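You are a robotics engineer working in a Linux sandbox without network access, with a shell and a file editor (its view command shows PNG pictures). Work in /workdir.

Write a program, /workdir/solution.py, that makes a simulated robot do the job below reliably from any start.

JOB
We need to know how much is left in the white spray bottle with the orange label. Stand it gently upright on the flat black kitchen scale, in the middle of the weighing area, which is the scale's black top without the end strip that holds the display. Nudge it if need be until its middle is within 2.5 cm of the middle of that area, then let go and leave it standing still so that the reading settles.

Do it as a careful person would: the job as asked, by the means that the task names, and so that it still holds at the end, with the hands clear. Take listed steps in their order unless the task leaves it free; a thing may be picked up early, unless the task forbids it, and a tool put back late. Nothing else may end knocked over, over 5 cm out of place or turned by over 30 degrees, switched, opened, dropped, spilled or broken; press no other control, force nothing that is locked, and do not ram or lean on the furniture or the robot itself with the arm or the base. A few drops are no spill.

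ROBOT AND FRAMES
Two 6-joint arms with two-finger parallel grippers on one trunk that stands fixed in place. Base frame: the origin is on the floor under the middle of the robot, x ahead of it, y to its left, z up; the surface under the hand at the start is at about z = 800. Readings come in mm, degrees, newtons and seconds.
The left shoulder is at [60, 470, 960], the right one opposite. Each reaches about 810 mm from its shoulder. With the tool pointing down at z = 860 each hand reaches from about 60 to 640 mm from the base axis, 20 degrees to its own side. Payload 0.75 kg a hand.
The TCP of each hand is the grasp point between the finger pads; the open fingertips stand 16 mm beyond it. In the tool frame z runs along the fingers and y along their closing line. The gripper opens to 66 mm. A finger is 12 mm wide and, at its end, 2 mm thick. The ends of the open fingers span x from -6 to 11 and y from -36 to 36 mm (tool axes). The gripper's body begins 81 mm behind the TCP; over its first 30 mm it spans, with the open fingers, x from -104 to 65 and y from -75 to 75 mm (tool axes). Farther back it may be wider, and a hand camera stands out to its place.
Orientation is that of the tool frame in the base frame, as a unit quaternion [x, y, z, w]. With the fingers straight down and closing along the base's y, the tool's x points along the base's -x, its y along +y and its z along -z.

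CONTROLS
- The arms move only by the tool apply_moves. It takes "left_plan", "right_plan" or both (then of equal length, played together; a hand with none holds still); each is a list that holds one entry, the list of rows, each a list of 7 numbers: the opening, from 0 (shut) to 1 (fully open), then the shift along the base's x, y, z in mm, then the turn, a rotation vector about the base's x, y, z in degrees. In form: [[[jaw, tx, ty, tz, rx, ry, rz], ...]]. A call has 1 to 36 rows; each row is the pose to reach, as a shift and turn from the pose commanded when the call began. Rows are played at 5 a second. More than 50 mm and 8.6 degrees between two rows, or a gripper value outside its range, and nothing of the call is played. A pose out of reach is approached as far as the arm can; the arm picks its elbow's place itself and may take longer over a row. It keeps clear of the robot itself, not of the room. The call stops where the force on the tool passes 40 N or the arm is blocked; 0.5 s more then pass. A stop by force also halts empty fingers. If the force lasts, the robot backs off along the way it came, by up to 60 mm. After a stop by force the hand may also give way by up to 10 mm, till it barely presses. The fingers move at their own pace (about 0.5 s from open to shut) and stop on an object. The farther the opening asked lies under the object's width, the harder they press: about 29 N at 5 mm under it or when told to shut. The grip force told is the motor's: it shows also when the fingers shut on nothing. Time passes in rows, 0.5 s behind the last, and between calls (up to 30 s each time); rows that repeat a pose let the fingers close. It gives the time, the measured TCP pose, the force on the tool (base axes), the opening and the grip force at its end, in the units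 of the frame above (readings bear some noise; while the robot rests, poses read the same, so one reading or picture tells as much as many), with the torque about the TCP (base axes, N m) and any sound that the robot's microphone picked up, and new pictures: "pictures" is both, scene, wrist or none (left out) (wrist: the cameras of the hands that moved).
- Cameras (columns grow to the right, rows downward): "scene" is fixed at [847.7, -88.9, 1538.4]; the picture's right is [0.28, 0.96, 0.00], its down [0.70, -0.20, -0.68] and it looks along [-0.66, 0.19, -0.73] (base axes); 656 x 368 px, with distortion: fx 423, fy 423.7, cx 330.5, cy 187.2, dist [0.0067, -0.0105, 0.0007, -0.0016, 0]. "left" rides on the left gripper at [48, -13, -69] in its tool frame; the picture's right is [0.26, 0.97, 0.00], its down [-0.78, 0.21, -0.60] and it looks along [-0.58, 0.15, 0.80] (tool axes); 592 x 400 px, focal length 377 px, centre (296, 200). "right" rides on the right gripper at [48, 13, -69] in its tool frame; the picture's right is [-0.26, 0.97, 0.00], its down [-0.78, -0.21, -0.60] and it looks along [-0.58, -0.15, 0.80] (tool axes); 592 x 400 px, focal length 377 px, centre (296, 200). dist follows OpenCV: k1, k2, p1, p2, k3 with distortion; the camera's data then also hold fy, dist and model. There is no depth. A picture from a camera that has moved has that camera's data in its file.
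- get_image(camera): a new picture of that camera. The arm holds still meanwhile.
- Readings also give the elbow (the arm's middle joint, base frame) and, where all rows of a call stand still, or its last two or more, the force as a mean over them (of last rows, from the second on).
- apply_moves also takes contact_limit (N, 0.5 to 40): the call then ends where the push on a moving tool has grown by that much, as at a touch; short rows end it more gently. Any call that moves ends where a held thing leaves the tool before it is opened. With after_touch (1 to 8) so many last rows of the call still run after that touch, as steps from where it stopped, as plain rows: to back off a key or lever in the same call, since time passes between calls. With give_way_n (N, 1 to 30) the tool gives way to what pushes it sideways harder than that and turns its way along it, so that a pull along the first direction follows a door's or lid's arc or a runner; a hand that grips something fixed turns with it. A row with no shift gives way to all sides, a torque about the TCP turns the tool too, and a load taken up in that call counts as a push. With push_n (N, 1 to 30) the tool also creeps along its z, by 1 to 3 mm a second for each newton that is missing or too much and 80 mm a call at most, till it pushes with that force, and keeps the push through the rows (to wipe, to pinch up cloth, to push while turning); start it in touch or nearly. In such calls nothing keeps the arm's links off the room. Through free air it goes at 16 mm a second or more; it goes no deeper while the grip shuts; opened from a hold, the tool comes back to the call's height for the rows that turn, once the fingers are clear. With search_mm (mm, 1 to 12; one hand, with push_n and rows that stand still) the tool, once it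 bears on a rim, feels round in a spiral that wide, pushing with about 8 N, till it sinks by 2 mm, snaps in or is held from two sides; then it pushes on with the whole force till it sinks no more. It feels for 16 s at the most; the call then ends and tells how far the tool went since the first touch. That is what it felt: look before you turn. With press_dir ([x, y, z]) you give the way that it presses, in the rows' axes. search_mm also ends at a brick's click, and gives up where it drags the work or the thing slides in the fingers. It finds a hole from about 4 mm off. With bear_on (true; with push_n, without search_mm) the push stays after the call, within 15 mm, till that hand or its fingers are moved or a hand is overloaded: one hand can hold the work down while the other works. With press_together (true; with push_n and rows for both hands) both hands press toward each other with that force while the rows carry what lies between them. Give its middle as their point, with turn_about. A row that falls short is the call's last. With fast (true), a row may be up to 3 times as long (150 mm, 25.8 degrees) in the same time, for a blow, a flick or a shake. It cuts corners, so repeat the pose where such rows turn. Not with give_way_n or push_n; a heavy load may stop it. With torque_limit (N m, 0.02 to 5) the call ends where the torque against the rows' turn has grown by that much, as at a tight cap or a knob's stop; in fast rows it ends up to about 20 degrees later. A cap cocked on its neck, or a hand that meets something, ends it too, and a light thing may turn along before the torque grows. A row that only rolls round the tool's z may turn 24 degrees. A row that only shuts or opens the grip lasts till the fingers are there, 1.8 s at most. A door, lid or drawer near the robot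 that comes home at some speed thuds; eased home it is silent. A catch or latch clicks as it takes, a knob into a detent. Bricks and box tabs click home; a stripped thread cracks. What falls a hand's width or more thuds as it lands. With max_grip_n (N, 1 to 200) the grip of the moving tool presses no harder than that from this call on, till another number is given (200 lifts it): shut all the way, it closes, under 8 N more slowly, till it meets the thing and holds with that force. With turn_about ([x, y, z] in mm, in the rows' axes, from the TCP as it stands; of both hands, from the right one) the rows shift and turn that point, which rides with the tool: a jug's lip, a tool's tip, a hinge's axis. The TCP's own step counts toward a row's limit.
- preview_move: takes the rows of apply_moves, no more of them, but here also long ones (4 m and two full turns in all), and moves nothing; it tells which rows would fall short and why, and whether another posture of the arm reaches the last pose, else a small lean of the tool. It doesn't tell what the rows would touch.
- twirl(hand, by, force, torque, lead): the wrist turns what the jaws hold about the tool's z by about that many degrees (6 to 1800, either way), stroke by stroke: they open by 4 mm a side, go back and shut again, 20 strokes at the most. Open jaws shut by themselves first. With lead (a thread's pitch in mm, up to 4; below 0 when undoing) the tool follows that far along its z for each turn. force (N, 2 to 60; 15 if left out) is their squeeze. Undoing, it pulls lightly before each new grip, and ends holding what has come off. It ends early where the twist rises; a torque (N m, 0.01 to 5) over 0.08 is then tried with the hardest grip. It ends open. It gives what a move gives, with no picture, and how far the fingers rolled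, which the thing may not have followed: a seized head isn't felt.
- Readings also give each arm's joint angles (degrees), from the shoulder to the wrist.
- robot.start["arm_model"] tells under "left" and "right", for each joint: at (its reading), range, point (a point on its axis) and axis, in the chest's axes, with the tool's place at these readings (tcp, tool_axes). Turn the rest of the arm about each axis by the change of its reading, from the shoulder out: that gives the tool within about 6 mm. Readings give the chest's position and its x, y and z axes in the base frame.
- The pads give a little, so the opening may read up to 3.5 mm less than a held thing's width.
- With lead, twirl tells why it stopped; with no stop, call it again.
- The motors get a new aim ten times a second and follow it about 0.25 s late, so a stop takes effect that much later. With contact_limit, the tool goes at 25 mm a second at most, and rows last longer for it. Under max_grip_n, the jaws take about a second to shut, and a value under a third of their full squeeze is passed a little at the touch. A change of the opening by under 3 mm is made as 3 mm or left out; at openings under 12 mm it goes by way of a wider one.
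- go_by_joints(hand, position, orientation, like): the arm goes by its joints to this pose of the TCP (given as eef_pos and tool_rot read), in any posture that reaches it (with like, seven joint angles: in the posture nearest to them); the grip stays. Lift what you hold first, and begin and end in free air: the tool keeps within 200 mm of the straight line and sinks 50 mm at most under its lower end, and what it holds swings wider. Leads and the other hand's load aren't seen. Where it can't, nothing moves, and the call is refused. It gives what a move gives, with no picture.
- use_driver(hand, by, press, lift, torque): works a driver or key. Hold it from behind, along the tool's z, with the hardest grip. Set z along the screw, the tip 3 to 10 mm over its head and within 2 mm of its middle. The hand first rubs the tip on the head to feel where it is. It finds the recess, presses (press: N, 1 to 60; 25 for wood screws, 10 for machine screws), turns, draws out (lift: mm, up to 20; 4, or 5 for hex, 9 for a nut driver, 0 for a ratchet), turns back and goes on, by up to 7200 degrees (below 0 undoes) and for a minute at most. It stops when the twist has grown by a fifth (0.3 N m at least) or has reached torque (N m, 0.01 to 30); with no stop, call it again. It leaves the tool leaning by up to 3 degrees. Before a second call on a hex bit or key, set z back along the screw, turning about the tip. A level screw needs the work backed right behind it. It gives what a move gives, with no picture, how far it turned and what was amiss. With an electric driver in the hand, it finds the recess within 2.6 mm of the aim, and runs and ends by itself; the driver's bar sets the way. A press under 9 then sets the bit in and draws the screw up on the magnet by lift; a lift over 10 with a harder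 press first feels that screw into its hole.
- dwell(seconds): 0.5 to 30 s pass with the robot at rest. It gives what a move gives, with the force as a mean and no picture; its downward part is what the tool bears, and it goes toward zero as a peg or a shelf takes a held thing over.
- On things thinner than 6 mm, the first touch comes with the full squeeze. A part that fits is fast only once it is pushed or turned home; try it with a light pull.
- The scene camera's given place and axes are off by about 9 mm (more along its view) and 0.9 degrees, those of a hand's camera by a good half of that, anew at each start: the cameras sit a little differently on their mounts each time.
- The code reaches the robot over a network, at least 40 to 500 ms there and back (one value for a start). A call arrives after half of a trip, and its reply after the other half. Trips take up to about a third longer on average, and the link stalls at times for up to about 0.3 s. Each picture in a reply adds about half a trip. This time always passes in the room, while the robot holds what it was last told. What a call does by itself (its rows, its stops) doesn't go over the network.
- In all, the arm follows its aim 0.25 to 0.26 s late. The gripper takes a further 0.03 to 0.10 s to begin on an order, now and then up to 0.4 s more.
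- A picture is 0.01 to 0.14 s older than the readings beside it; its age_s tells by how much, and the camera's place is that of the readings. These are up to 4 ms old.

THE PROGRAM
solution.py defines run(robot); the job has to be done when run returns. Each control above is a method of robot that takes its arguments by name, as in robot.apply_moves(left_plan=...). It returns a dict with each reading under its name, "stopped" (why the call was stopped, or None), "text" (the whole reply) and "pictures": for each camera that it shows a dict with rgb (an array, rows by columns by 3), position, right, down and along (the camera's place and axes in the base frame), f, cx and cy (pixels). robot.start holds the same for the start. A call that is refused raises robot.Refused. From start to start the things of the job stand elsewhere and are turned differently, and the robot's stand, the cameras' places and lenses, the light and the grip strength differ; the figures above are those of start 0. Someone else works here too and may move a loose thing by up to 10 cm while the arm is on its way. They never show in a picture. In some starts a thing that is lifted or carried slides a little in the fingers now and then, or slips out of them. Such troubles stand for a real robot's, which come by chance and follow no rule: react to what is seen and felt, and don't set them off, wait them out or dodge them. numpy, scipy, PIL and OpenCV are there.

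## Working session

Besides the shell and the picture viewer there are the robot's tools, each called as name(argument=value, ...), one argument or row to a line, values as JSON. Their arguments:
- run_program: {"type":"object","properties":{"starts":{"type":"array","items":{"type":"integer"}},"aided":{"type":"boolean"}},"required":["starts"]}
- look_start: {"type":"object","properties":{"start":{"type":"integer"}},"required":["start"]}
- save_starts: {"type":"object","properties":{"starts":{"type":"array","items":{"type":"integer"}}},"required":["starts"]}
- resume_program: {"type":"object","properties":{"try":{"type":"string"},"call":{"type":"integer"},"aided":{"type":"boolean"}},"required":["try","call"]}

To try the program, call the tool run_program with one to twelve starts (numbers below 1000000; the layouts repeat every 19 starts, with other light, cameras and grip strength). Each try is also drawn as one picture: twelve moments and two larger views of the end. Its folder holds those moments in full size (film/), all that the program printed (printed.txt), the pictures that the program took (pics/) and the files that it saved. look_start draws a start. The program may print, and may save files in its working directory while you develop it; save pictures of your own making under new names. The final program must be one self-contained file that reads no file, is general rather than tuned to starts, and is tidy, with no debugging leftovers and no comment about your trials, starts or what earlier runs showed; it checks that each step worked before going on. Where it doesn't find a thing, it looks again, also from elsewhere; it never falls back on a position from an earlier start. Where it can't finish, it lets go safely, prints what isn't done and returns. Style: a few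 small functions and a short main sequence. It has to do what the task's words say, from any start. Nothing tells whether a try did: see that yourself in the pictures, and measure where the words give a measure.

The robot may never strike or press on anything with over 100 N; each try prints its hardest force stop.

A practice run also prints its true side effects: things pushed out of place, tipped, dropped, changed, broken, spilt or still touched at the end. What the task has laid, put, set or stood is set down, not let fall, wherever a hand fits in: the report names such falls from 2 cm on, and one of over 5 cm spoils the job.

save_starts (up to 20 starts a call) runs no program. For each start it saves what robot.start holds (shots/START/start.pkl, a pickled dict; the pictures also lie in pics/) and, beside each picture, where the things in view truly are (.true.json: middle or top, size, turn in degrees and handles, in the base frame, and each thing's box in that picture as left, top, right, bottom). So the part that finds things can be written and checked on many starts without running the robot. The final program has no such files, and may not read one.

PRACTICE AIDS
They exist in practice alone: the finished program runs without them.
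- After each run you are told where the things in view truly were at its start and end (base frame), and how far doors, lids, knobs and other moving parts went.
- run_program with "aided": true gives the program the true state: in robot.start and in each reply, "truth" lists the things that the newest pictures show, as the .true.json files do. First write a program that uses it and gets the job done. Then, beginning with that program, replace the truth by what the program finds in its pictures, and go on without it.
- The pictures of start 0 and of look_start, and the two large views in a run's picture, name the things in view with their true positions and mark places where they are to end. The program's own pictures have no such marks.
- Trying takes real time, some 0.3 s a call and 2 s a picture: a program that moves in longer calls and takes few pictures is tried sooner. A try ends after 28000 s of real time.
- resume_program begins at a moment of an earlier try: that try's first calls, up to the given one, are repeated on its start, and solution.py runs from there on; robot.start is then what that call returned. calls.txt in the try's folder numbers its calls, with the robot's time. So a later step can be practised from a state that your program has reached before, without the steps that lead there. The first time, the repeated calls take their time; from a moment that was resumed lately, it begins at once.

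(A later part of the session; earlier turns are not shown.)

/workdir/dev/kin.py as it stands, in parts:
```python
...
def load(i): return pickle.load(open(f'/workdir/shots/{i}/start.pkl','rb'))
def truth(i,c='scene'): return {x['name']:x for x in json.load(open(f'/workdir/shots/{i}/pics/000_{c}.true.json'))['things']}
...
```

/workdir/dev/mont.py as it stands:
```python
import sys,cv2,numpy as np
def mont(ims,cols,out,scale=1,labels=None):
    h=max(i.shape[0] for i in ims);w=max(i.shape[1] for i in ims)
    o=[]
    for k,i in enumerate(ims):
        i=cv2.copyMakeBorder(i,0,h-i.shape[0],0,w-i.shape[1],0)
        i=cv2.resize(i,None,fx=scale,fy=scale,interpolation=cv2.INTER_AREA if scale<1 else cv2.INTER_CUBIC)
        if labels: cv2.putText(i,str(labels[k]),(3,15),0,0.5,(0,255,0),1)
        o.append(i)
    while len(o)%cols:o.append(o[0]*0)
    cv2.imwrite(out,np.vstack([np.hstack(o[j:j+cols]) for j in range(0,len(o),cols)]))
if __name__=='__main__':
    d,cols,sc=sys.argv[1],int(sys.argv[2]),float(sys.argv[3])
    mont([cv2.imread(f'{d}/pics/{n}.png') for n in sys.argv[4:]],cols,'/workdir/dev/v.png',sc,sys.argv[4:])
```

View /workdir/dev/v.png

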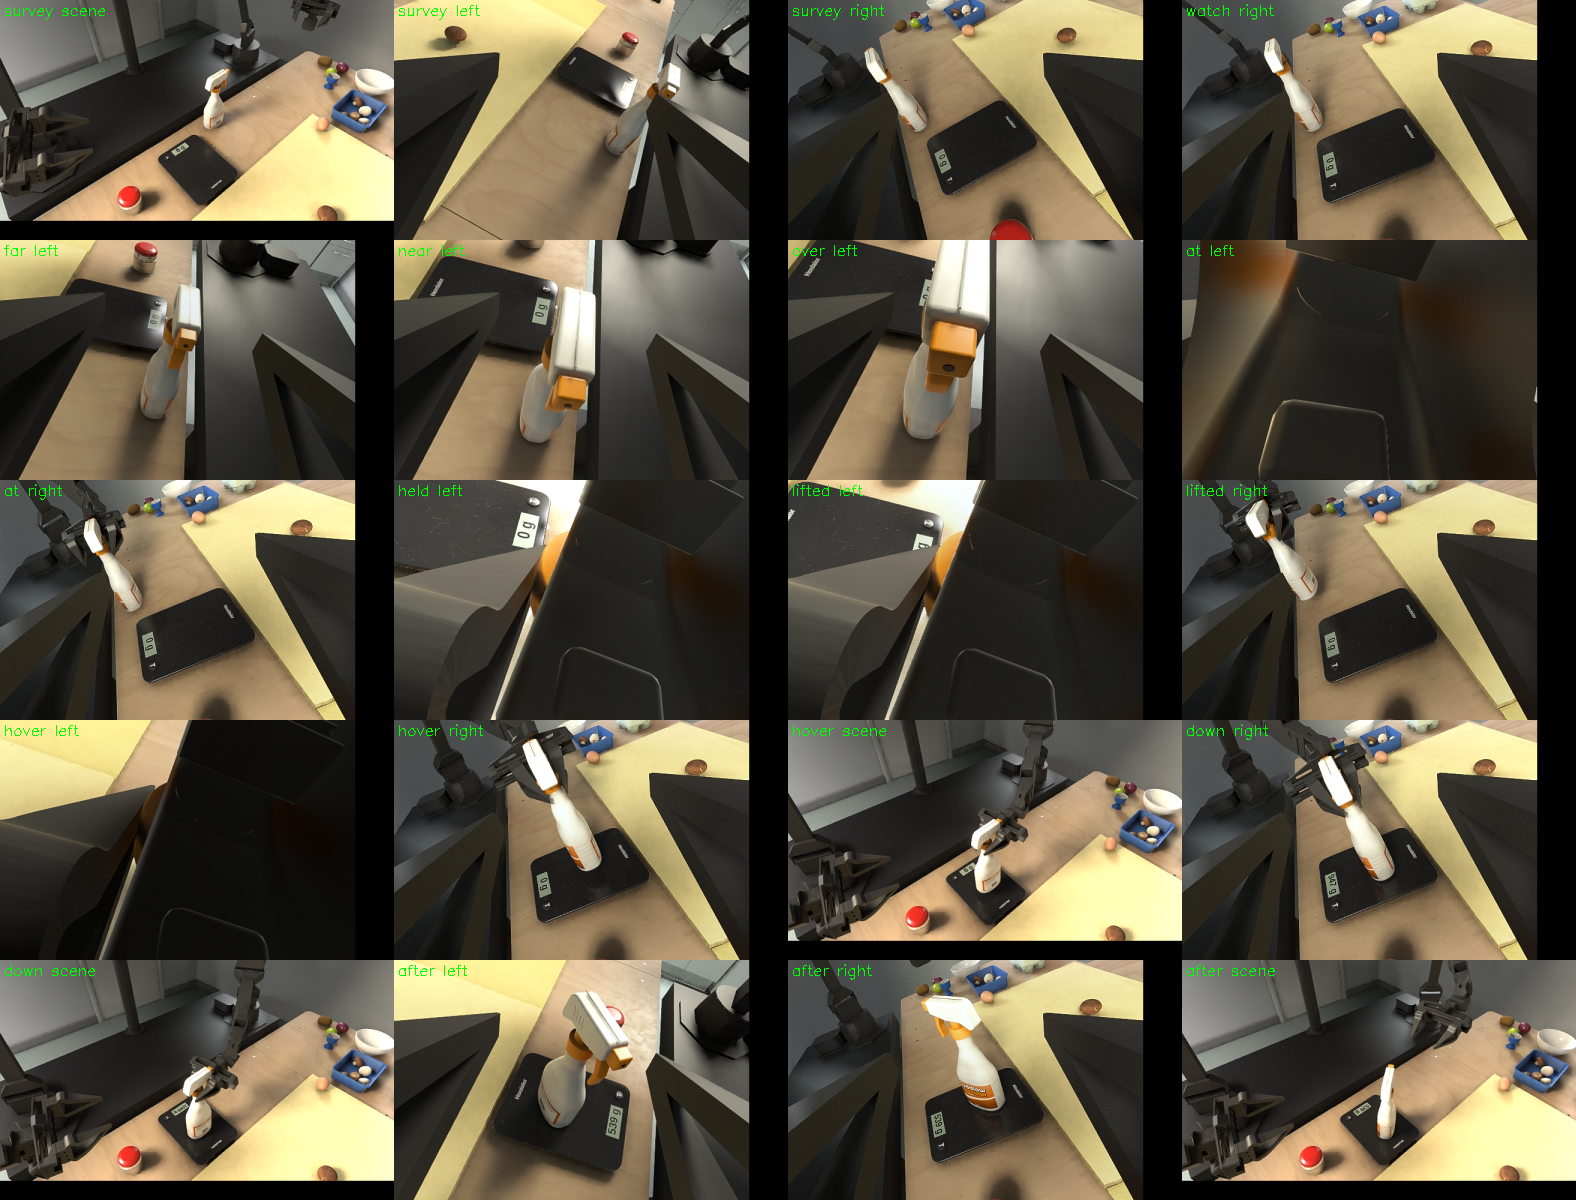

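```bash
cd /workdir/dev; python3 -c "
from kin import *
D=np.array([load(i)['pictures']['scene'].get('dist',[0]*5) for i in range(39)]);print(D.min(0),D.max(0),{load(i)['pictures']['scene'].get('model') for i in range(39)},{(load(i)['pictures']['left']['f'],'dist' in load(i)['pictures']['left']) for i in range(39)})"
cat > vis.py <<'E'
import cv2
import numpy as np
from scipy.spatial.transform import Rotation

TABLE_Z = 800.0
SCALE_HEIGHT = 18.0
UP = np.array([0.0, 0.0, 1.0])

# ---------------------------------------------------------------- shapes
# A shape is a list of convex parts, each a colour and its corner points (mm).
OUTSIDE, WHITE, ORANGE, BLACK, DISPLAY = range(5)
# How (warmth, brightness) rise across an edge from the second colour into the first.
CONTRAST = np.zeros((5, 5, 2), np.float32)
CONTRAST[WHITE, OUTSIDE] = -14, 3
CONTRAST[ORANGE, OUTSIDE] = 10, 0
CONTRAST[ORANGE, WHITE] = 10, 0
CONTRAST[BLACK, OUTSIDE] = -16, -2
CONTRAST[DISPLAY, BLACK] = 0, 4
CONTRAST -= CONTRAST.transpose(1, 0, 2).copy()


def loft(*rings):
    """Level oval rings, each (height, half length, half width, squareness)."""
    angle = np.linspace(0, 2 * np.pi, 24, endpoint=False)
    return np.vstack([oval(angle, *ring) for ring in rings])


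def oval(angle, z, a, b, power=2.0):
    c, s = np.cos(angle), np.sin(angle)
    r = (abs(c) ** power + abs(s) ** power) ** (-1 / power)
    return np.column_stack([a * r * c, b * r * s, np.full(len(angle), z)])


def slab(width, *profile):
    """A side profile of (x, z) corners with a width along y."""
    return np.array([(x, y, z) for x, z in profile for y in (-width / 2, width / 2)])


def plate(x, length, width, radius, *heights):
    """A level rectangle with round corners about (x, 0)."""
    angle = np.radians([q + a for q in (0, 90, 180, 270) for a in (1, 30, 60, 89)])
    ray = np.column_stack([np.cos(angle), np.sin(angle)])
    rim = np.sign(ray) * (length / 2 - radius, width / 2 - radius) + radius * ray + (x, 0)
    return np.array([(*p, z) for p in rim for z in heights])


DIM = dict(a=41, b=26, pw=2.6, fa=37, fb=22, fz=5, z1=72, z2=86, a2=38, b2=24.5, pw2=2.5, z3=130, a3=15.5, b3=14.5, nr=14, cr=16.5, c0=160, c1=180, sr=10.5,
           hw=24, ht=225, hb=222, hf=44, hu=192, hfu=201, tx=-41, tz=181, t2x=-32, t2z=216, nw=16, n1=57, nz0=205, nz1=221, tw=12, tz0=153, tx0=37, tx1=45, l0=9, l1=72, la=28)


def bottle(a, b, pw, fa, fb, fz, z1, z2, a2, b2, pw2, z3, a3, b3, nr, cr, c0, c1, sr, hw, ht, hb, hf, hu, hfu, tx, tz, t2x, t2z, nw, n1, nz0, nz1, tw, tz0, tx0, tx1, l0, l1, la):
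    cuts = np.radians(np.linspace(la, 180 - la, 6))
    return [
        (WHITE, loft((0, fa, fb, pw), (fz, a, b, pw), (z1, a, b, pw), (z2, a2, b2, pw2), (z3, a3, b3))),
        (WHITE, loft((z3, nr, nr), (c0, nr, nr))),
        (ORANGE, loft((c0, cr, cr), (c1, cr, cr))),
        (ORANGE, loft((c1, sr, sr), (hu, sr, sr))),
        (WHITE, slab(hw, (-22, hu), (10, hu), (hf, hfu), (hf, ht), (-22, hb))),
        (WHITE, slab(hw, (-22, hu), (-22, hb), (t2x, t2z), (tx, tz + 2), (tx + 4, tz - 2))),
        (ORANGE, slab(nw, (hf, nz0), (n1, nz0), (n1, nz1), (hf, nz1))),
        (ORANGE, slab(tw, (31, 198), (40, 200), (tx1 + 2, 173), (tx0, 175))),
        (ORANGE, slab(tw, (tx1 + 2, 173), (tx0, 175), (tx0, tz0), (tx1, tz0))),
        *[(ORANGE, np.vstack([oval(cuts[k:k + 2], z, a, b, pw) for z in (l0, l1)])) for k in range(5)],
    ]


BOTTLE = bottle(**DIM)
SCALE = [(BLACK, plate(-18, 220, 170, 17, 0, -5)), (DISPLAY, plate(-104, 25, 62, 1, 0))]


# ---------------------------------------------------------------- vision
def turn(degrees):
    return Rotation.from_rotvec(np.radians(degrees)).as_matrix()


class Body:
    """A pose that is a guess plus a correction (shift in mm, turn in degrees) of known spread."""

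    def __init__(self, position, axes, spread):
        self.guess = np.array(position, float), np.array(axes)
        self.spread = np.array(spread, float)
        self.set(np.zeros(6))

    def set(self, correction):
        self.correction = correction
        self.position = self.guess[0] + correction[:3]
        self.axes = turn(correction[3:]) @ self.guess[1]

    def place(self, points):
        return points @ self.axes.T + self.position

    @property
    def heading(self):
        return np.degrees(np.arctan2(self.axes[1, 0], self.axes[0, 0]))


class View(Body):
    """A picture as warmth and brightness, with the camera that took it."""

    def __init__(self, name, picture):
        axes = np.column_stack([picture[k] for k in ("right", "down", "along")])
        super().__init__(picture["position"], axes, [6] * 3 + [0.6 if name == "scene" else 3] * 3)
        self.focal = np.array([picture["f"], picture.get("fy", picture["f"])])
        self.centre = np.array([picture["cx"], picture["cy"]])
        self.lens = picture.get("dist", np.zeros(5))
        red, _, blue = cv2.split(cv2.GaussianBlur(picture["rgb"].astype(np.float32), (0, 0), 0.6))
        self.image = cv2.merge([(red - blue) / (red + blue + 20), np.log(blue + 20)])

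    def project(self, points):
        local = (points - self.position) @ self.axes
        flat = local[..., :2] / np.maximum(local[..., 2:], 10)
        r2 = np.minimum((flat ** 2).sum(-1, keepdims=True), 1.5)
        return flat * (1 + self.lens[0] * r2 + self.lens[1] * r2 ** 2) * self.focal + self.centre

    def pixels_per_mm(self, points):
        return self.focal[0] / max(((points - self.position) @ self.axes[:, 2]).mean(), 50)


def sample(image, pixels, mode=cv2.INTER_LINEAR):
    return cv2.remap(image, pixels.astype(np.float32), None, mode, borderMode=cv2.BORDER_REPLICATE)


def outline(view, shape, body, count=300):
    """The shape's colour edges as this camera sees them: points, normals in the picture, contrasts."""
    parts = [(colour, points, body.place(points)) for colour, points in shape]
    if shape is not SCALE:
        parts.sort(key=lambda part: -np.linalg.norm(part[2].mean(0) - view.position))
    canvas = np.zeros(view.image.shape[:2], np.uint8)
    sides = []
    for k, (_, points, placed) in enumerate(parts, 1):
        pixels = view.project(placed).astype(np.float32)
        hull = cv2.convexHull(pixels, returnPoints=False)[:, 0]
        cv2.fillConvexPoly(canvas, np.int32(pixels[hull] * 8), k, shift=3)
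        corners = np.column_stack([points[hull], pixels[hull], np.full(len(hull), k)])
        sides.append(np.stack([corners, np.roll(corners, -1, 0) - corners]))
    start, side = np.concatenate(sides, 1)
    length = np.linalg.norm(side[:, 3:5], axis=1) + 1e-6
    at = np.interp(np.linspace(0, length.sum(), 2 * count, endpoint=False), np.r_[0, length.cumsum()], np.arange(len(length) + 1))
    k = at.astype(int)
    spots = start[k] + side[k] * (at - k)[:, None]
    normals = side[k][:, [4, 3]] * (1, -1) / length[k, None]
    pixels = view.project(body.place(spots[:, :3]))
    inner, outer = sample(canvas, np.stack([pixels - normals, pixels + 2 * normals]), cv2.INTER_NEAREST)
    colours = np.array([OUTSIDE] + [part[0] for part in parts])
    contrast = CONTRAST[colours[inner], colours[outer]]
    keep = (inner == spots[:, 5]) & contrast.any(1) & inside(view, pixels)
    return spots[keep, :3], normals[keep], contrast[keep], inside(view, pixels).mean()


def inside(view, pixels):
    return (pixels[..., 0] > 0) & (pixels[..., 1] > 0) & (pixels[..., 0] < view.image.shape[1]) & (pixels[..., 1] < view.image.shape[0])


def evidence(view, image, pixels, normals, contrast, gap):
    """From -1 to 1: how clearly the expected edges lie at these pixels."""
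    step = sample(image, pixels - gap * normals) - sample(image, pixels + gap * normals)
    step = step[..., 0] * contrast[:, 0] + step[..., 1] * contrast[:, 1]
    return step / (1 + abs(step)) * inside(view, pixels)


def adjust(matches):
    """One least-squares step on all poses, so that the outlines fall on their matched edges."""
    bodies = list(dict.fromkeys(body for match in matches for body in match[:2]))

    def misfit(x):
        for body, correction in zip(bodies, x.reshape(-1, 6)):
            body.set(correction * body.spread)
        return np.concatenate([x] + [((view.project(body.place(points)) - edges) * weights).sum(1)
                                     for view, body, points, edges, weights in matches])

    x = np.concatenate([body.correction / body.spread for body in bodies])
    now = misfit(x)
    slope = np.column_stack([(misfit(x + step) - now) / 1e-3 for step in 1e-3 * np.eye(len(x))])
    return misfit(x - np.linalg.solve(slope.T @ slope, slope.T @ now))


def refine(view, shape, body, ranges=(9, 7, 5, 4, 3, 2, 1.5, 1, 1)):
    """Pull the outline onto the picture's edges. Returns the quality of the fit and the match."""
    view.set(np.zeros(6))
    match = None
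    for reach in ranges:
        points, normals, contrast, shown = outline(view, shape, body)
        if len(points) < 30:
            return 0, None
        placed = body.place(points)
        reach = max(reach * view.pixels_per_mm(placed), 1.2)
        gap = max(reach / 4, 1.2)
        offsets = np.linspace(-2.5, 2.5, 25)[:, None] * reach
        pixels = view.project(placed)
        found = evidence(view, view.image, pixels + offsets[..., None] * normals, normals, contrast, gap)
        odds = np.exp(8 * found - 0.5 * (offsets / reach) ** 2)
        odds /= odds.sum(0)
        mean = (odds * offsets).sum(0)
        doubt = np.sqrt((odds * (offsets - mean) ** 2).sum(0) + 0.25 * mean ** 2 + 0.3)
        weight = np.maximum((odds * found).sum(0), 0) / doubt * 0.5
        match = view, body, points, pixels + mean[:, None] * normals, normals * weight[:, None]
        adjust([match])
    return found[12].mean() * shown ** .5, match


def search(view, shape, centres, radius, headings, spread, keep=5):
    """The best fit of an upright shape within a radius of any of the centres."""
    view.set(np.zeros(6))
    steps = np.arange(-radius, radius + 1, 7.0)
    grid = np.array([(x, y, 0) for x in steps for y in steps])
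    guesses = []
    for centre in centres:
        size = view.pixels_per_mm(shape[0][1] + centre)
        soft = cv2.GaussianBlur(view.image, (0, 0), 2.5 * size)
        for heading in headings:
            body = Body(centre, turn(heading * UP), spread)
            points, normals, contrast, shown = outline(view, shape, body, 80)
            if len(points) > 10:
                pixels = view.project(body.place(points) + grid[:, None])
                score = evidence(view, soft, pixels, normals, contrast, 4 * size).mean(1) * shown ** .5
                guesses.append((score.max(), Body(centre + grid[score.argmax()], body.axes, spread)))
    guesses.sort(key=lambda guess: -guess[0])
    fits = [refine(view, shape, body) for _, body in guesses[:keep]]
    return max(fits, key=lambda fit: fit[0], default=(0, None))
E
cat > data.py <<'E'
import glob,pickle,numpy as np,cv2
from kin import load,truth
def tb(T):
    b=T['alcohol spray bottle'];h=b['yaw']+180
    return np.array([b['centre'][0]-8*np.cos(np.radians(h)),b['centre'][1]-8*np.sin(np.radians(h)),b['centre'][2]-112.3]),h,b['tilt']
def ts(T):
    s=T['kitchen scale'];h=s['yaw']+90
    return np.array([s['centre'][0]+18*np.cos(np.radians(h)),s['centre'][1]+18*np.sin(np.radians(h)),818]),h
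def items(runs,tags=None,cams=None):
    for r in runs:
      for d in sorted(glob.glob(f'/workdir/runs/{r}*')):
        for tag,n,T in pickle.load(open(d+'/log.pkl','rb')):
            if tags and tag not in tags: continue
            for c,p in (n.get('pictures') or {}).items():
                if cams and c not in cams: continue
                yield d.split('start')[1],tag,c,p,n,T
def draw(p,V,view,shape,body,size=260,label=''):
    pts=V.outline(view,shape,body)[0]
    uv=view.project(body.place(pts))
    if not len(uv): return np.zeros((size,size,3),np.uint8)
    c=(uv.min(0)+uv.max(0))/2;s=size/((uv.max(0)-uv.min(0)).max()*1.2)
    M=np.array([[s,0,size/2-s*c[0]],[0,s,size/2-s*c[1]]])
    im=cv2.warpAffine(p['rgb'][:,:,::-1],M,(size,size),flags=cv2.INTER_CUBIC)
    for q in (uv-c)*s+size/2: cv2.circle(im,tuple(np.int32(q*8)),6,(0,255,0),-1,cv2.LINE_AA,3)
    cv2.putText(im,label,(2,12),0,.4,(255,255,0),1)
    return im
E
cat > t1.py <<'E'
from data import *
import vis as V,time,sys
from mont import mont
np.set_printoptions(precision=1,suppress=True,linewidth=200)
ims=[]
rng=np.random.default_rng(0)
for st,tag,c,p,n,T in items(['006_start2','006_start5'],['survey','far','near','over','hover','after']):
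    if tag=='hover' and c=='left':continue
    b,h,_=tb(T);v=V.View(c,p);t=time.time()
    q,m=V.search(v,V.BOTTLE,[b+np.r_[rng.normal(0,10,2),0]],56,h+np.array([-20,0,20]),[50,50,3,1,1,30] if tag!='hover' else [50,50,3,4,4,30],keep=3)
    V.adjust([m]);V.adjust([m])
    print(st,tag,c,'%.2f'%q,m[1].position-b,'%.0f'%(m[1].heading-h),v.correction,'%.2fs'%(time.time()-t))
    ims.append(draw(p,V,v,V.BOTTLE,m[1],label=f'{st} {tag} {c} {q:.2f}'))
mont(ims,6,'v.png')
E
python3 t1.py
```

```text
[ 0.0067 -0.0105  0.0007 -0.0016  0.    ] [ 0.0067 -0.0105  0.0007 -0.0016  0.    ] {'radial'} {(376.6, False)}
2 survey scene 0.61 [-1.8 -5.   0.8] 2 [-0.3 -0.  -3.4  0.2 -0.  -0. ] 0.07s
2 survey left 0.56 [-5.8 -3.5 -0.2] -1 [ 0.1  0.3  1.  -2.8  0.6  0.1] 0.07s
2 survey right 0.58 [ 26.8 -16.9   0.4] -2 [ 0.1  1.1 -1.5 -2.1  2.8 -0.3] 0.07s
2 far left 0.54 [ -8.  -11.9  -1.3] 0 [ 0.2  0.3  5.1 -2.3  1.   0.3] 0.07s
2 near left 0.48 [-6.7 -4.4 -1. ] 0 [ 0.1  0.1  4.  -1.5  1.2  0. ] 0.07s
2 over left 0.40 [-8.3 -5.9 -0.2] -1 [ 0.   0.1  0.7 -2.2  1.3  0. ] 0.07s
2 hover right 0.54 [ 22.9 -10.2   0.6] -4 [ 0.   0.3 -2.2 -1.8  0.4  0.3] 0.07s
2 hover scene 0.19 [  1.1 -12.8   0.3] -3 [ 0.  -0.1 -1.3  0.1 -0.1  0. ] 0.07s
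2 after left 0.55 [-8.1 -9.3  0.3] 1 [-0.1  0.2 -1.4 -2.3  2.7 -0.3] 0.07s
2 after right 0.56 [20.4 -4.   1.6] -4 [ 0.2  0.3 -6.3 -0.2  2.5 -0.3] 0.07s
2 after scene 0.34 [ 3.5 -9.6  1. ] 3 [-0.1 -0.2 -3.9  0.2  0.1 -0. ] 0.07s
5 survey scene 0.46 [6.  8.6 1.5] 1 [-0.2  0.  -6.1 -0.2 -0.3  0. ] 0.07s
5 survey left 0.55 [-1.5 -8.5 -1.5] 1 [-0.5  0.3  5.9 -2.1 -3.9 -0.6] 0.07s
5 survey right 0.21 [   8.8 -122.7    0. ] -11 [ 0.3  0.9 -0.2 -1.1  4.4 -0.5] 0.07s
5 far left 0.50 [ -3.8 -14.   -1.7] 2 [-0.1  0.3  6.7 -3.4 -2.9 -0.2] 0.07s
5 near left 0.56 [-3.8 -5.4 -2.2] 3 [-0.1  0.3  8.6 -2.4 -2.6  0.1] 0.07s
5 over left 0.44 [-4.5 -3.6 -1.7] 2 [-0.1  0.1  7.  -2.7 -2.7 -0.1] 0.07s
5 hover right 0.58 [ 23.3 -15.4   1.3] -4 [ 0.2  1.1 -5.  -3.9  2.1  0. ] 0.07s
5 hover scene 0.55 [19.9  1.6  1.8] 1 [-0.4  0.1 -7.1 -0.1 -0.4 -0. ] 0.07s
5 after left 0.48 [ 1.1 -8.4 -0.5] 4 [-0.   0.1  1.8 -1.4 -1.6  0.1] 0.07s
5 after right 0.59 [20.9 -9.5  2.4] -4 [ 0.2  1.1 -9.5 -3.   1.5 -0. ] 0.07s
5 after scene 0.67 [13.3  1.6  2.4] 0 [-0.3  0.1 -9.6 -0.1 -0.3 -0. ] 0.07s
```

View /workdir/dev/v.png

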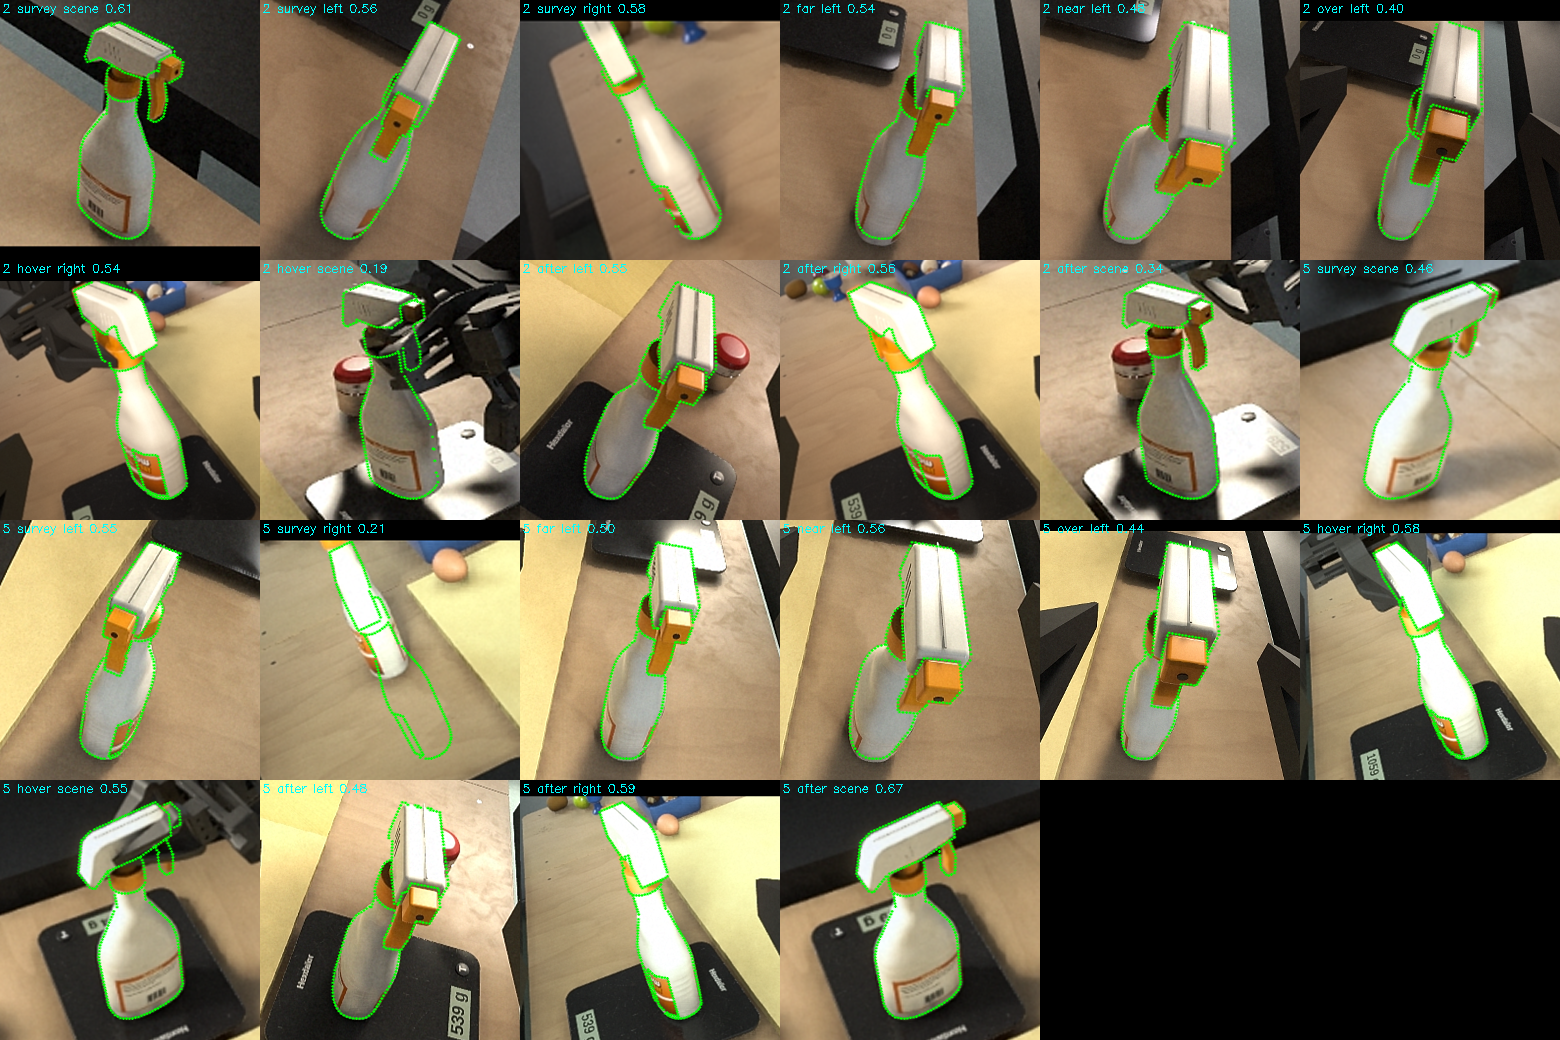

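```bash
cd /workdir/dev; cat > dims.py <<'E'
from data import *
import vis as V,time,sys
cv2.setNumThreads(1)
S=[]
def add(c,p,T):
    b,h,_=tb(T);v=V.View(c,p)
    q,m=V.search(v,V.BOTTLE,[b],35,[h],[50,50,3,1,1,2],keep=1)
    if q>.42: S.append([v,m[1],v.correction,m[1].correction])
for st,tag,c,p,n,T in items(['006'],['survey','far','near','after']):
    if tag=='survey' and c!='scene':continue
    add(c,p,T)
for st,tag,c,p,n,T in list(items(['005'],['side']))[:5]*3: add(c,p,T)
for i in(23,25,32,36,22):add('scene',load(i)['pictures']['scene'],truth(i))
print(len(S))
def step(v,shape,body):
    for it in range(2):
        points,normals,contrast,shown=V.outline(v,shape,body,500)
        px=v.project(body.place(points))
        off=np.linspace(-4,4,25)[:,None]
        f=V.evidence(v,v.image,px+off[...,None]*normals,normals,contrast*.4,1.)
        if it: return f[12].mean()
        odds=np.exp(12*f-.5*(off/2)**2);odds/=odds.sum(0)
        mean=(odds*off).sum(0);doubt=np.sqrt((odds*(off-mean)**2).sum(0)+.25*mean**2+.3)
        w=np.maximum((odds*f).sum(0),0)/doubt*.5
        V.adjust([(v,body,points,px+mean[:,None]*normals,normals*w[:,None])])
def ev(D,store=False):
    sh=V.bottle(**D);o=[]
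    for s in S:
        s[0].set(s[2]);s[1].set(s[3]);o.append(step(s[0],sh,s[1]))
        if store:s[2:]=s[0].correction,s[1].correction
    return np.mean(o)
D=dict(V.DIM)
for sz in(1.5,1,1,.5,.5):
    for _ in range(3):ev(D,True)
    best=ev(D)
    for k in D:
        if k in('ht','b'):continue
        d=sz*(.15 if k.startswith('pw') else 2 if k in('z1','z2','z3','la') else 1)
        for sg in(1,-1):
            ok=False
            for _ in range(3):
                E={**D,k:round(D[k]+sg*d,2)};q=ev(E)
                if q>best+1e-4:D,best,ok=E,q,True
                else:break
            if ok:break
    print(best,D,flush=True)
E
OMP_NUM_THREADS=1 timeout 570 python3 dims.py
```

```text
76
0.39684764 {'a': 44.0, 'b': 26, 'pw': 2.83, 'fa': 37, 'fb': 26.5, 'fz': 2.0, 'z1': 72, 'z2': 89.0, 'a2': 38, 'b2': 24.5, 'pw2': 2.5, 'z3': 133.0, 'a3': 17.0, 'b3': 14.5, 'nr': 14, 'cr': 16.5, 'c0': 161.5, 'c1': 178.5, 'sr': 10.5, 'hw': 24, 'ht': 225, 'hb': 220.5, 'hf': 44, 'hu': 190.5, 'hfu': 204.0, 'tx': -41, 'tz': 182.5, 't2x': -32, 't2z': 216, 'nw': 16, 'n1': 58.5, 'nz0': 206.5, 'nz1': 221, 'tw': 12, 'tz0': 154.5, 'tx0': 40.0, 'tx1': 45, 'l0': 10.5, 'l1': 70.5, 'la': 28}
0.40549254 {'a': 43.0, 'b': 26, 'pw': 2.83, 'fa': 37, 'fb': 26.5, 'fz': 2.0, 'z1': 74, 'z2': 89.0, 'a2': 38, 'b2': 24.5, 'pw2': 2.5, 'z3': 133.0, 'a3': 17.0, 'b3': 15.5, 'nr': 14, 'cr': 16.5, 'c0': 161.5, 'c1': 179.5, 'sr': 10.5, 'hw': 24, 'ht': 225, 'hb': 220.5, 'hf': 44, 'hu': 190.5, 'hfu': 203.0, 'tx': -41, 'tz': 182.5, 't2x': -32, 't2z': 217, 'nw': 16, 'n1': 58.5, 'nz0': 206.5, 'nz1': 221, 'tw': 13, 'tz0': 154.5, 'tx0': 40.0, 'tx1': 45, 'l0': 10.5, 'l1': 69.5, 'la': 30}
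0.407309 {'a': 43.0, 'b': 26, 'pw': 2.83, 'fa': 37, 'fb': 26.5, 'fz': 2.0, 'z1': 74, 'z2': 89.0, 'a2': 38, 'b2': 24.5, 'pw2': 2.5, 'z3': 133.0, 'a3': 17.0, 'b3': 15.5, 'nr': 14, 'cr': 16.5, 'c0': 161.5, 'c1': 179.5, 'sr': 10.5, 'hw': 24, 'ht': 225, 'hb': 220.5, 'hf': 44, 'hu': 190.5, 'hfu': 203.0, 'tx': -41, 'tz': 182.5, 't2x': -32, 't2z': 217, 'nw': 16, 'n1': 58.5, 'nz0': 205.5, 'nz1': 221, 'tw': 13, 'tz0': 154.5, 'tx0': 41.0, 'tx1': 45, 'l0': 10.5, 'l1': 69.5, 'la': 30}
0.40793315 {'a': 43.0, 'b': 26, 'pw': 2.83, 'fa': 37, 'fb': 26.5, 'fz': 2.0, 'z1': 76.0, 'z2': 89.0, 'a2': 38, 'b2': 25.0, 'pw2': 2.5, 'z3': 133.0, 'a3': 17.0, 'b3': 15.5, 'nr': 14, 'cr': 16.5, 'c0': 161.5, 'c1': 179.5, 'sr': 10.5, 'hw': 24, 'ht': 225, 'hb': 220.5, 'hf': 44, 'hu': 190.5, 'hfu': 203.0, 'tx': -41, 'tz': 182.5, 't2x': -32, 't2z': 217, 'nw': 16, 'n1': 58.0, 'nz0': 205.5, 'nz1': 221, 'tw': 13, 'tz0': 154.5, 'tx0': 41.0, 'tx1': 45, 'l0': 10.5, 'l1': 69.5, 'la': 30}
0.40834567 {'a': 43.0, 'b': 26, 'pw': 2.83, 'fa': 37, 'fb': 26.5, 'fz': 2.5, 'z1': 76.0, 'z2': 88.0, 'a2': 38, 'b2': 25.0, 'pw2': 2.5, 'z3': 133.0, 'a3': 17.0, 'b3': 15.5, 'nr': 14, 'cr': 16.5, 'c0': 161.5, 'c1': 179.5, 'sr': 10.5, 'hw': 24, 'ht': 225, 'hb': 220.5, 'hf': 44, 'hu': 190.5, 'hfu': 203.0, 'tx': -41.5, 'tz': 182.5, 't2x': -32, 't2z': 217, 'nw': 16, 'n1': 58.0, 'nz0': 205.5, 'nz1': 221, 'tw': 13, 'tz0': 154.5, 'tx0': 41.0, 'tx1': 45, 'l0': 10.5, 'l1': 69.5, 'la': 30}
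```

```bash
cd /workdir/dev; python3 - <<'E'
s=open('vis.py').read()
a=s.index('DIM = dict');b=s.index('SCALE = [')
s=s[:a]+'''# The bottle: origin in the middle of its foot, x toward the nozzle.
BOTTLE = [
    (WHITE, loft((0, 37, 25, 2.8), (3, 43, 26, 2.8), (76, 43, 26, 2.8), (88, 38, 25, 2.5), (133, 17, 15))),
    (WHITE, loft((133, 14, 14), (161, 14, 14))),
    (ORANGE, loft((161, 16.5, 16.5), (180, 16.5, 16.5))),
    (ORANGE, loft((180, 10.5, 10.5), (191, 10.5, 10.5))),
    (WHITE, slab(24, (-22, 191), (10, 191), (44, 203), (44, 225), (-22, 221))),
    (WHITE, slab(24, (-22, 191), (-22, 221), (-32, 217), (-41, 184), (-37, 180))),
    (ORANGE, slab(16, (44, 205), (58, 205), (58, 221), (44, 221))),
    (ORANGE, slab(13, (31, 198), (40, 200), (47, 173), (40, 175))),
    (ORANGE, slab(13, (47, 173), (40, 175), (40, 154), (45, 154))),
    *[(ORANGE, np.vstack([oval(np.radians([a, a + 24]), z, 43, 26, 2.8) for z in (10, 70)])) for a in range(30, 150, 24)],
]
'''+s[b:]
open('vis.py','w').write(s)
E
cat > t2.py <<'E'
from data import *
import vis as V,time,sys
from mont import mont
from multiprocessing import Pool
cv2.setNumThreads(1)
np.set_printoptions(precision=0,suppress=True,linewidth=200)
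IT=[(st,tag,c,p,T) for st,tag,c,p,n,T in items(['006'],['survey'])]+[(str(i),'st','scene',load(i)['pictures']['scene'],truth(i)) for i in range(39)]
def one(k):
    st,tag,c,p,T=IT[k];o=[]
    for nm,shape,z,(b,h) in(('B',V.BOTTLE,800,tb(T)[:2]),('S',V.SCALE,818,ts(T))):
        v=V.View(c,p);t=time.time()
        C=[np.array([x,y,z]) for x in(250,400,550) for y in range(-450,451,150)]
        q,m=V.search(v,shape,C,77,np.arange(0,360,30 if nm=='B' else 12)+7,[100,100,3,1,1,30],keep=10)
        e=m[1].position-b;dh=(m[1].heading-h+180)%360-180
        bad=np.linalg.norm(e)>55 or abs(dh)>15
        o.append((nm,st,tag,c,q,e,dh,time.time()-t,bad,draw(p,V,(V.adjust([m]),V.adjust([m]),v)[-1],shape,m[1],label=f'{st} {tag} {c} {q:.2f}')))
    return o
O=sum(Pool(2).map(one,range(len(IT))),[])
for nm in 'BS':
    for c in('scene','left','right'):
        o=[x for x in O if x[0]==nm and x[3]==c]
        g=[x for x in o if not x[8]]
        print(nm,c,'good',np.sort([100*x[4] for x in g]),'rms',np.sqrt(np.mean([x[5]**2 for x in g],0)),'t %.1f'%np.mean([x[7] for x in o]))
        print('   bad',[f'{x[1]}:{x[4]:.2f}/{np.linalg.norm(x[5]):.0f}/{x[6]:.0f}' for x in o if x[8]])
mont([x[9] for x in O if x[8]][:24],6,'v.png')
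E
OMP_NUM_THREADS=1 python3 t2.py
```

```text
B scene good [33. 42. 42. 44. 44. 47. 50. 50. 51. 51. 52. 52. 54. 56. 56. 57. 58. 58. 59. 59. 59. 59. 60. 60. 60. 60. 61. 61. 61. 61. 63. 63. 64. 64. 64. 65. 65. 65. 65. 65. 66. 66. 67. 67. 68. 68. 69. 70. 71.
 72.] rms [15. 17.  1.] t 1.5
   bad ['7:0.18/817/-173']
B left good [38. 42. 46. 56. 58. 58. 59. 61. 62. 64.] rms [13. 12.  1.] t 1.3
   bad ['6:0.23/71/-44', '7:0.30/13/-179']
B right good [49. 60. 60. 62. 65. 66. 67. 69. 72.] rms [18.  8.  1.] t 1.3
   bad ['10:0.34/194/-14', '7:0.37/74/-7', '8:0.46/137/1']
S scene good [36. 36. 46. 47. 48. 50. 62. 63. 64. 65. 65. 65. 65. 65. 66. 66. 66. 67. 67. 67. 67. 67. 67. 67. 67. 68. 68. 68. 68. 68. 69. 69. 69. 70. 70. 70. 70. 70. 70. 71. 71. 71. 71. 72. 72. 73.] rms [13. 15.  1.] t 4.9
   bad ['17:0.50/698/-95', '7:0.32/96/127', '7:0.52/69/1', '20:0.32/23/87', '27:0.45/47/-180']
S left good [35. 37. 52. 55. 59. 60. 61. 64. 70.] rms [17. 12.  1.] t 4.7
   bad ['17:0.43/26/-178', '6:0.49/24/-180', '9:0.35/99/-81']
S right good [55. 57. 58. 61. 65. 66. 67. 69. 71. 71. 72. 72.] rms [15.  7.  1.] t 4.6
   bad []
```

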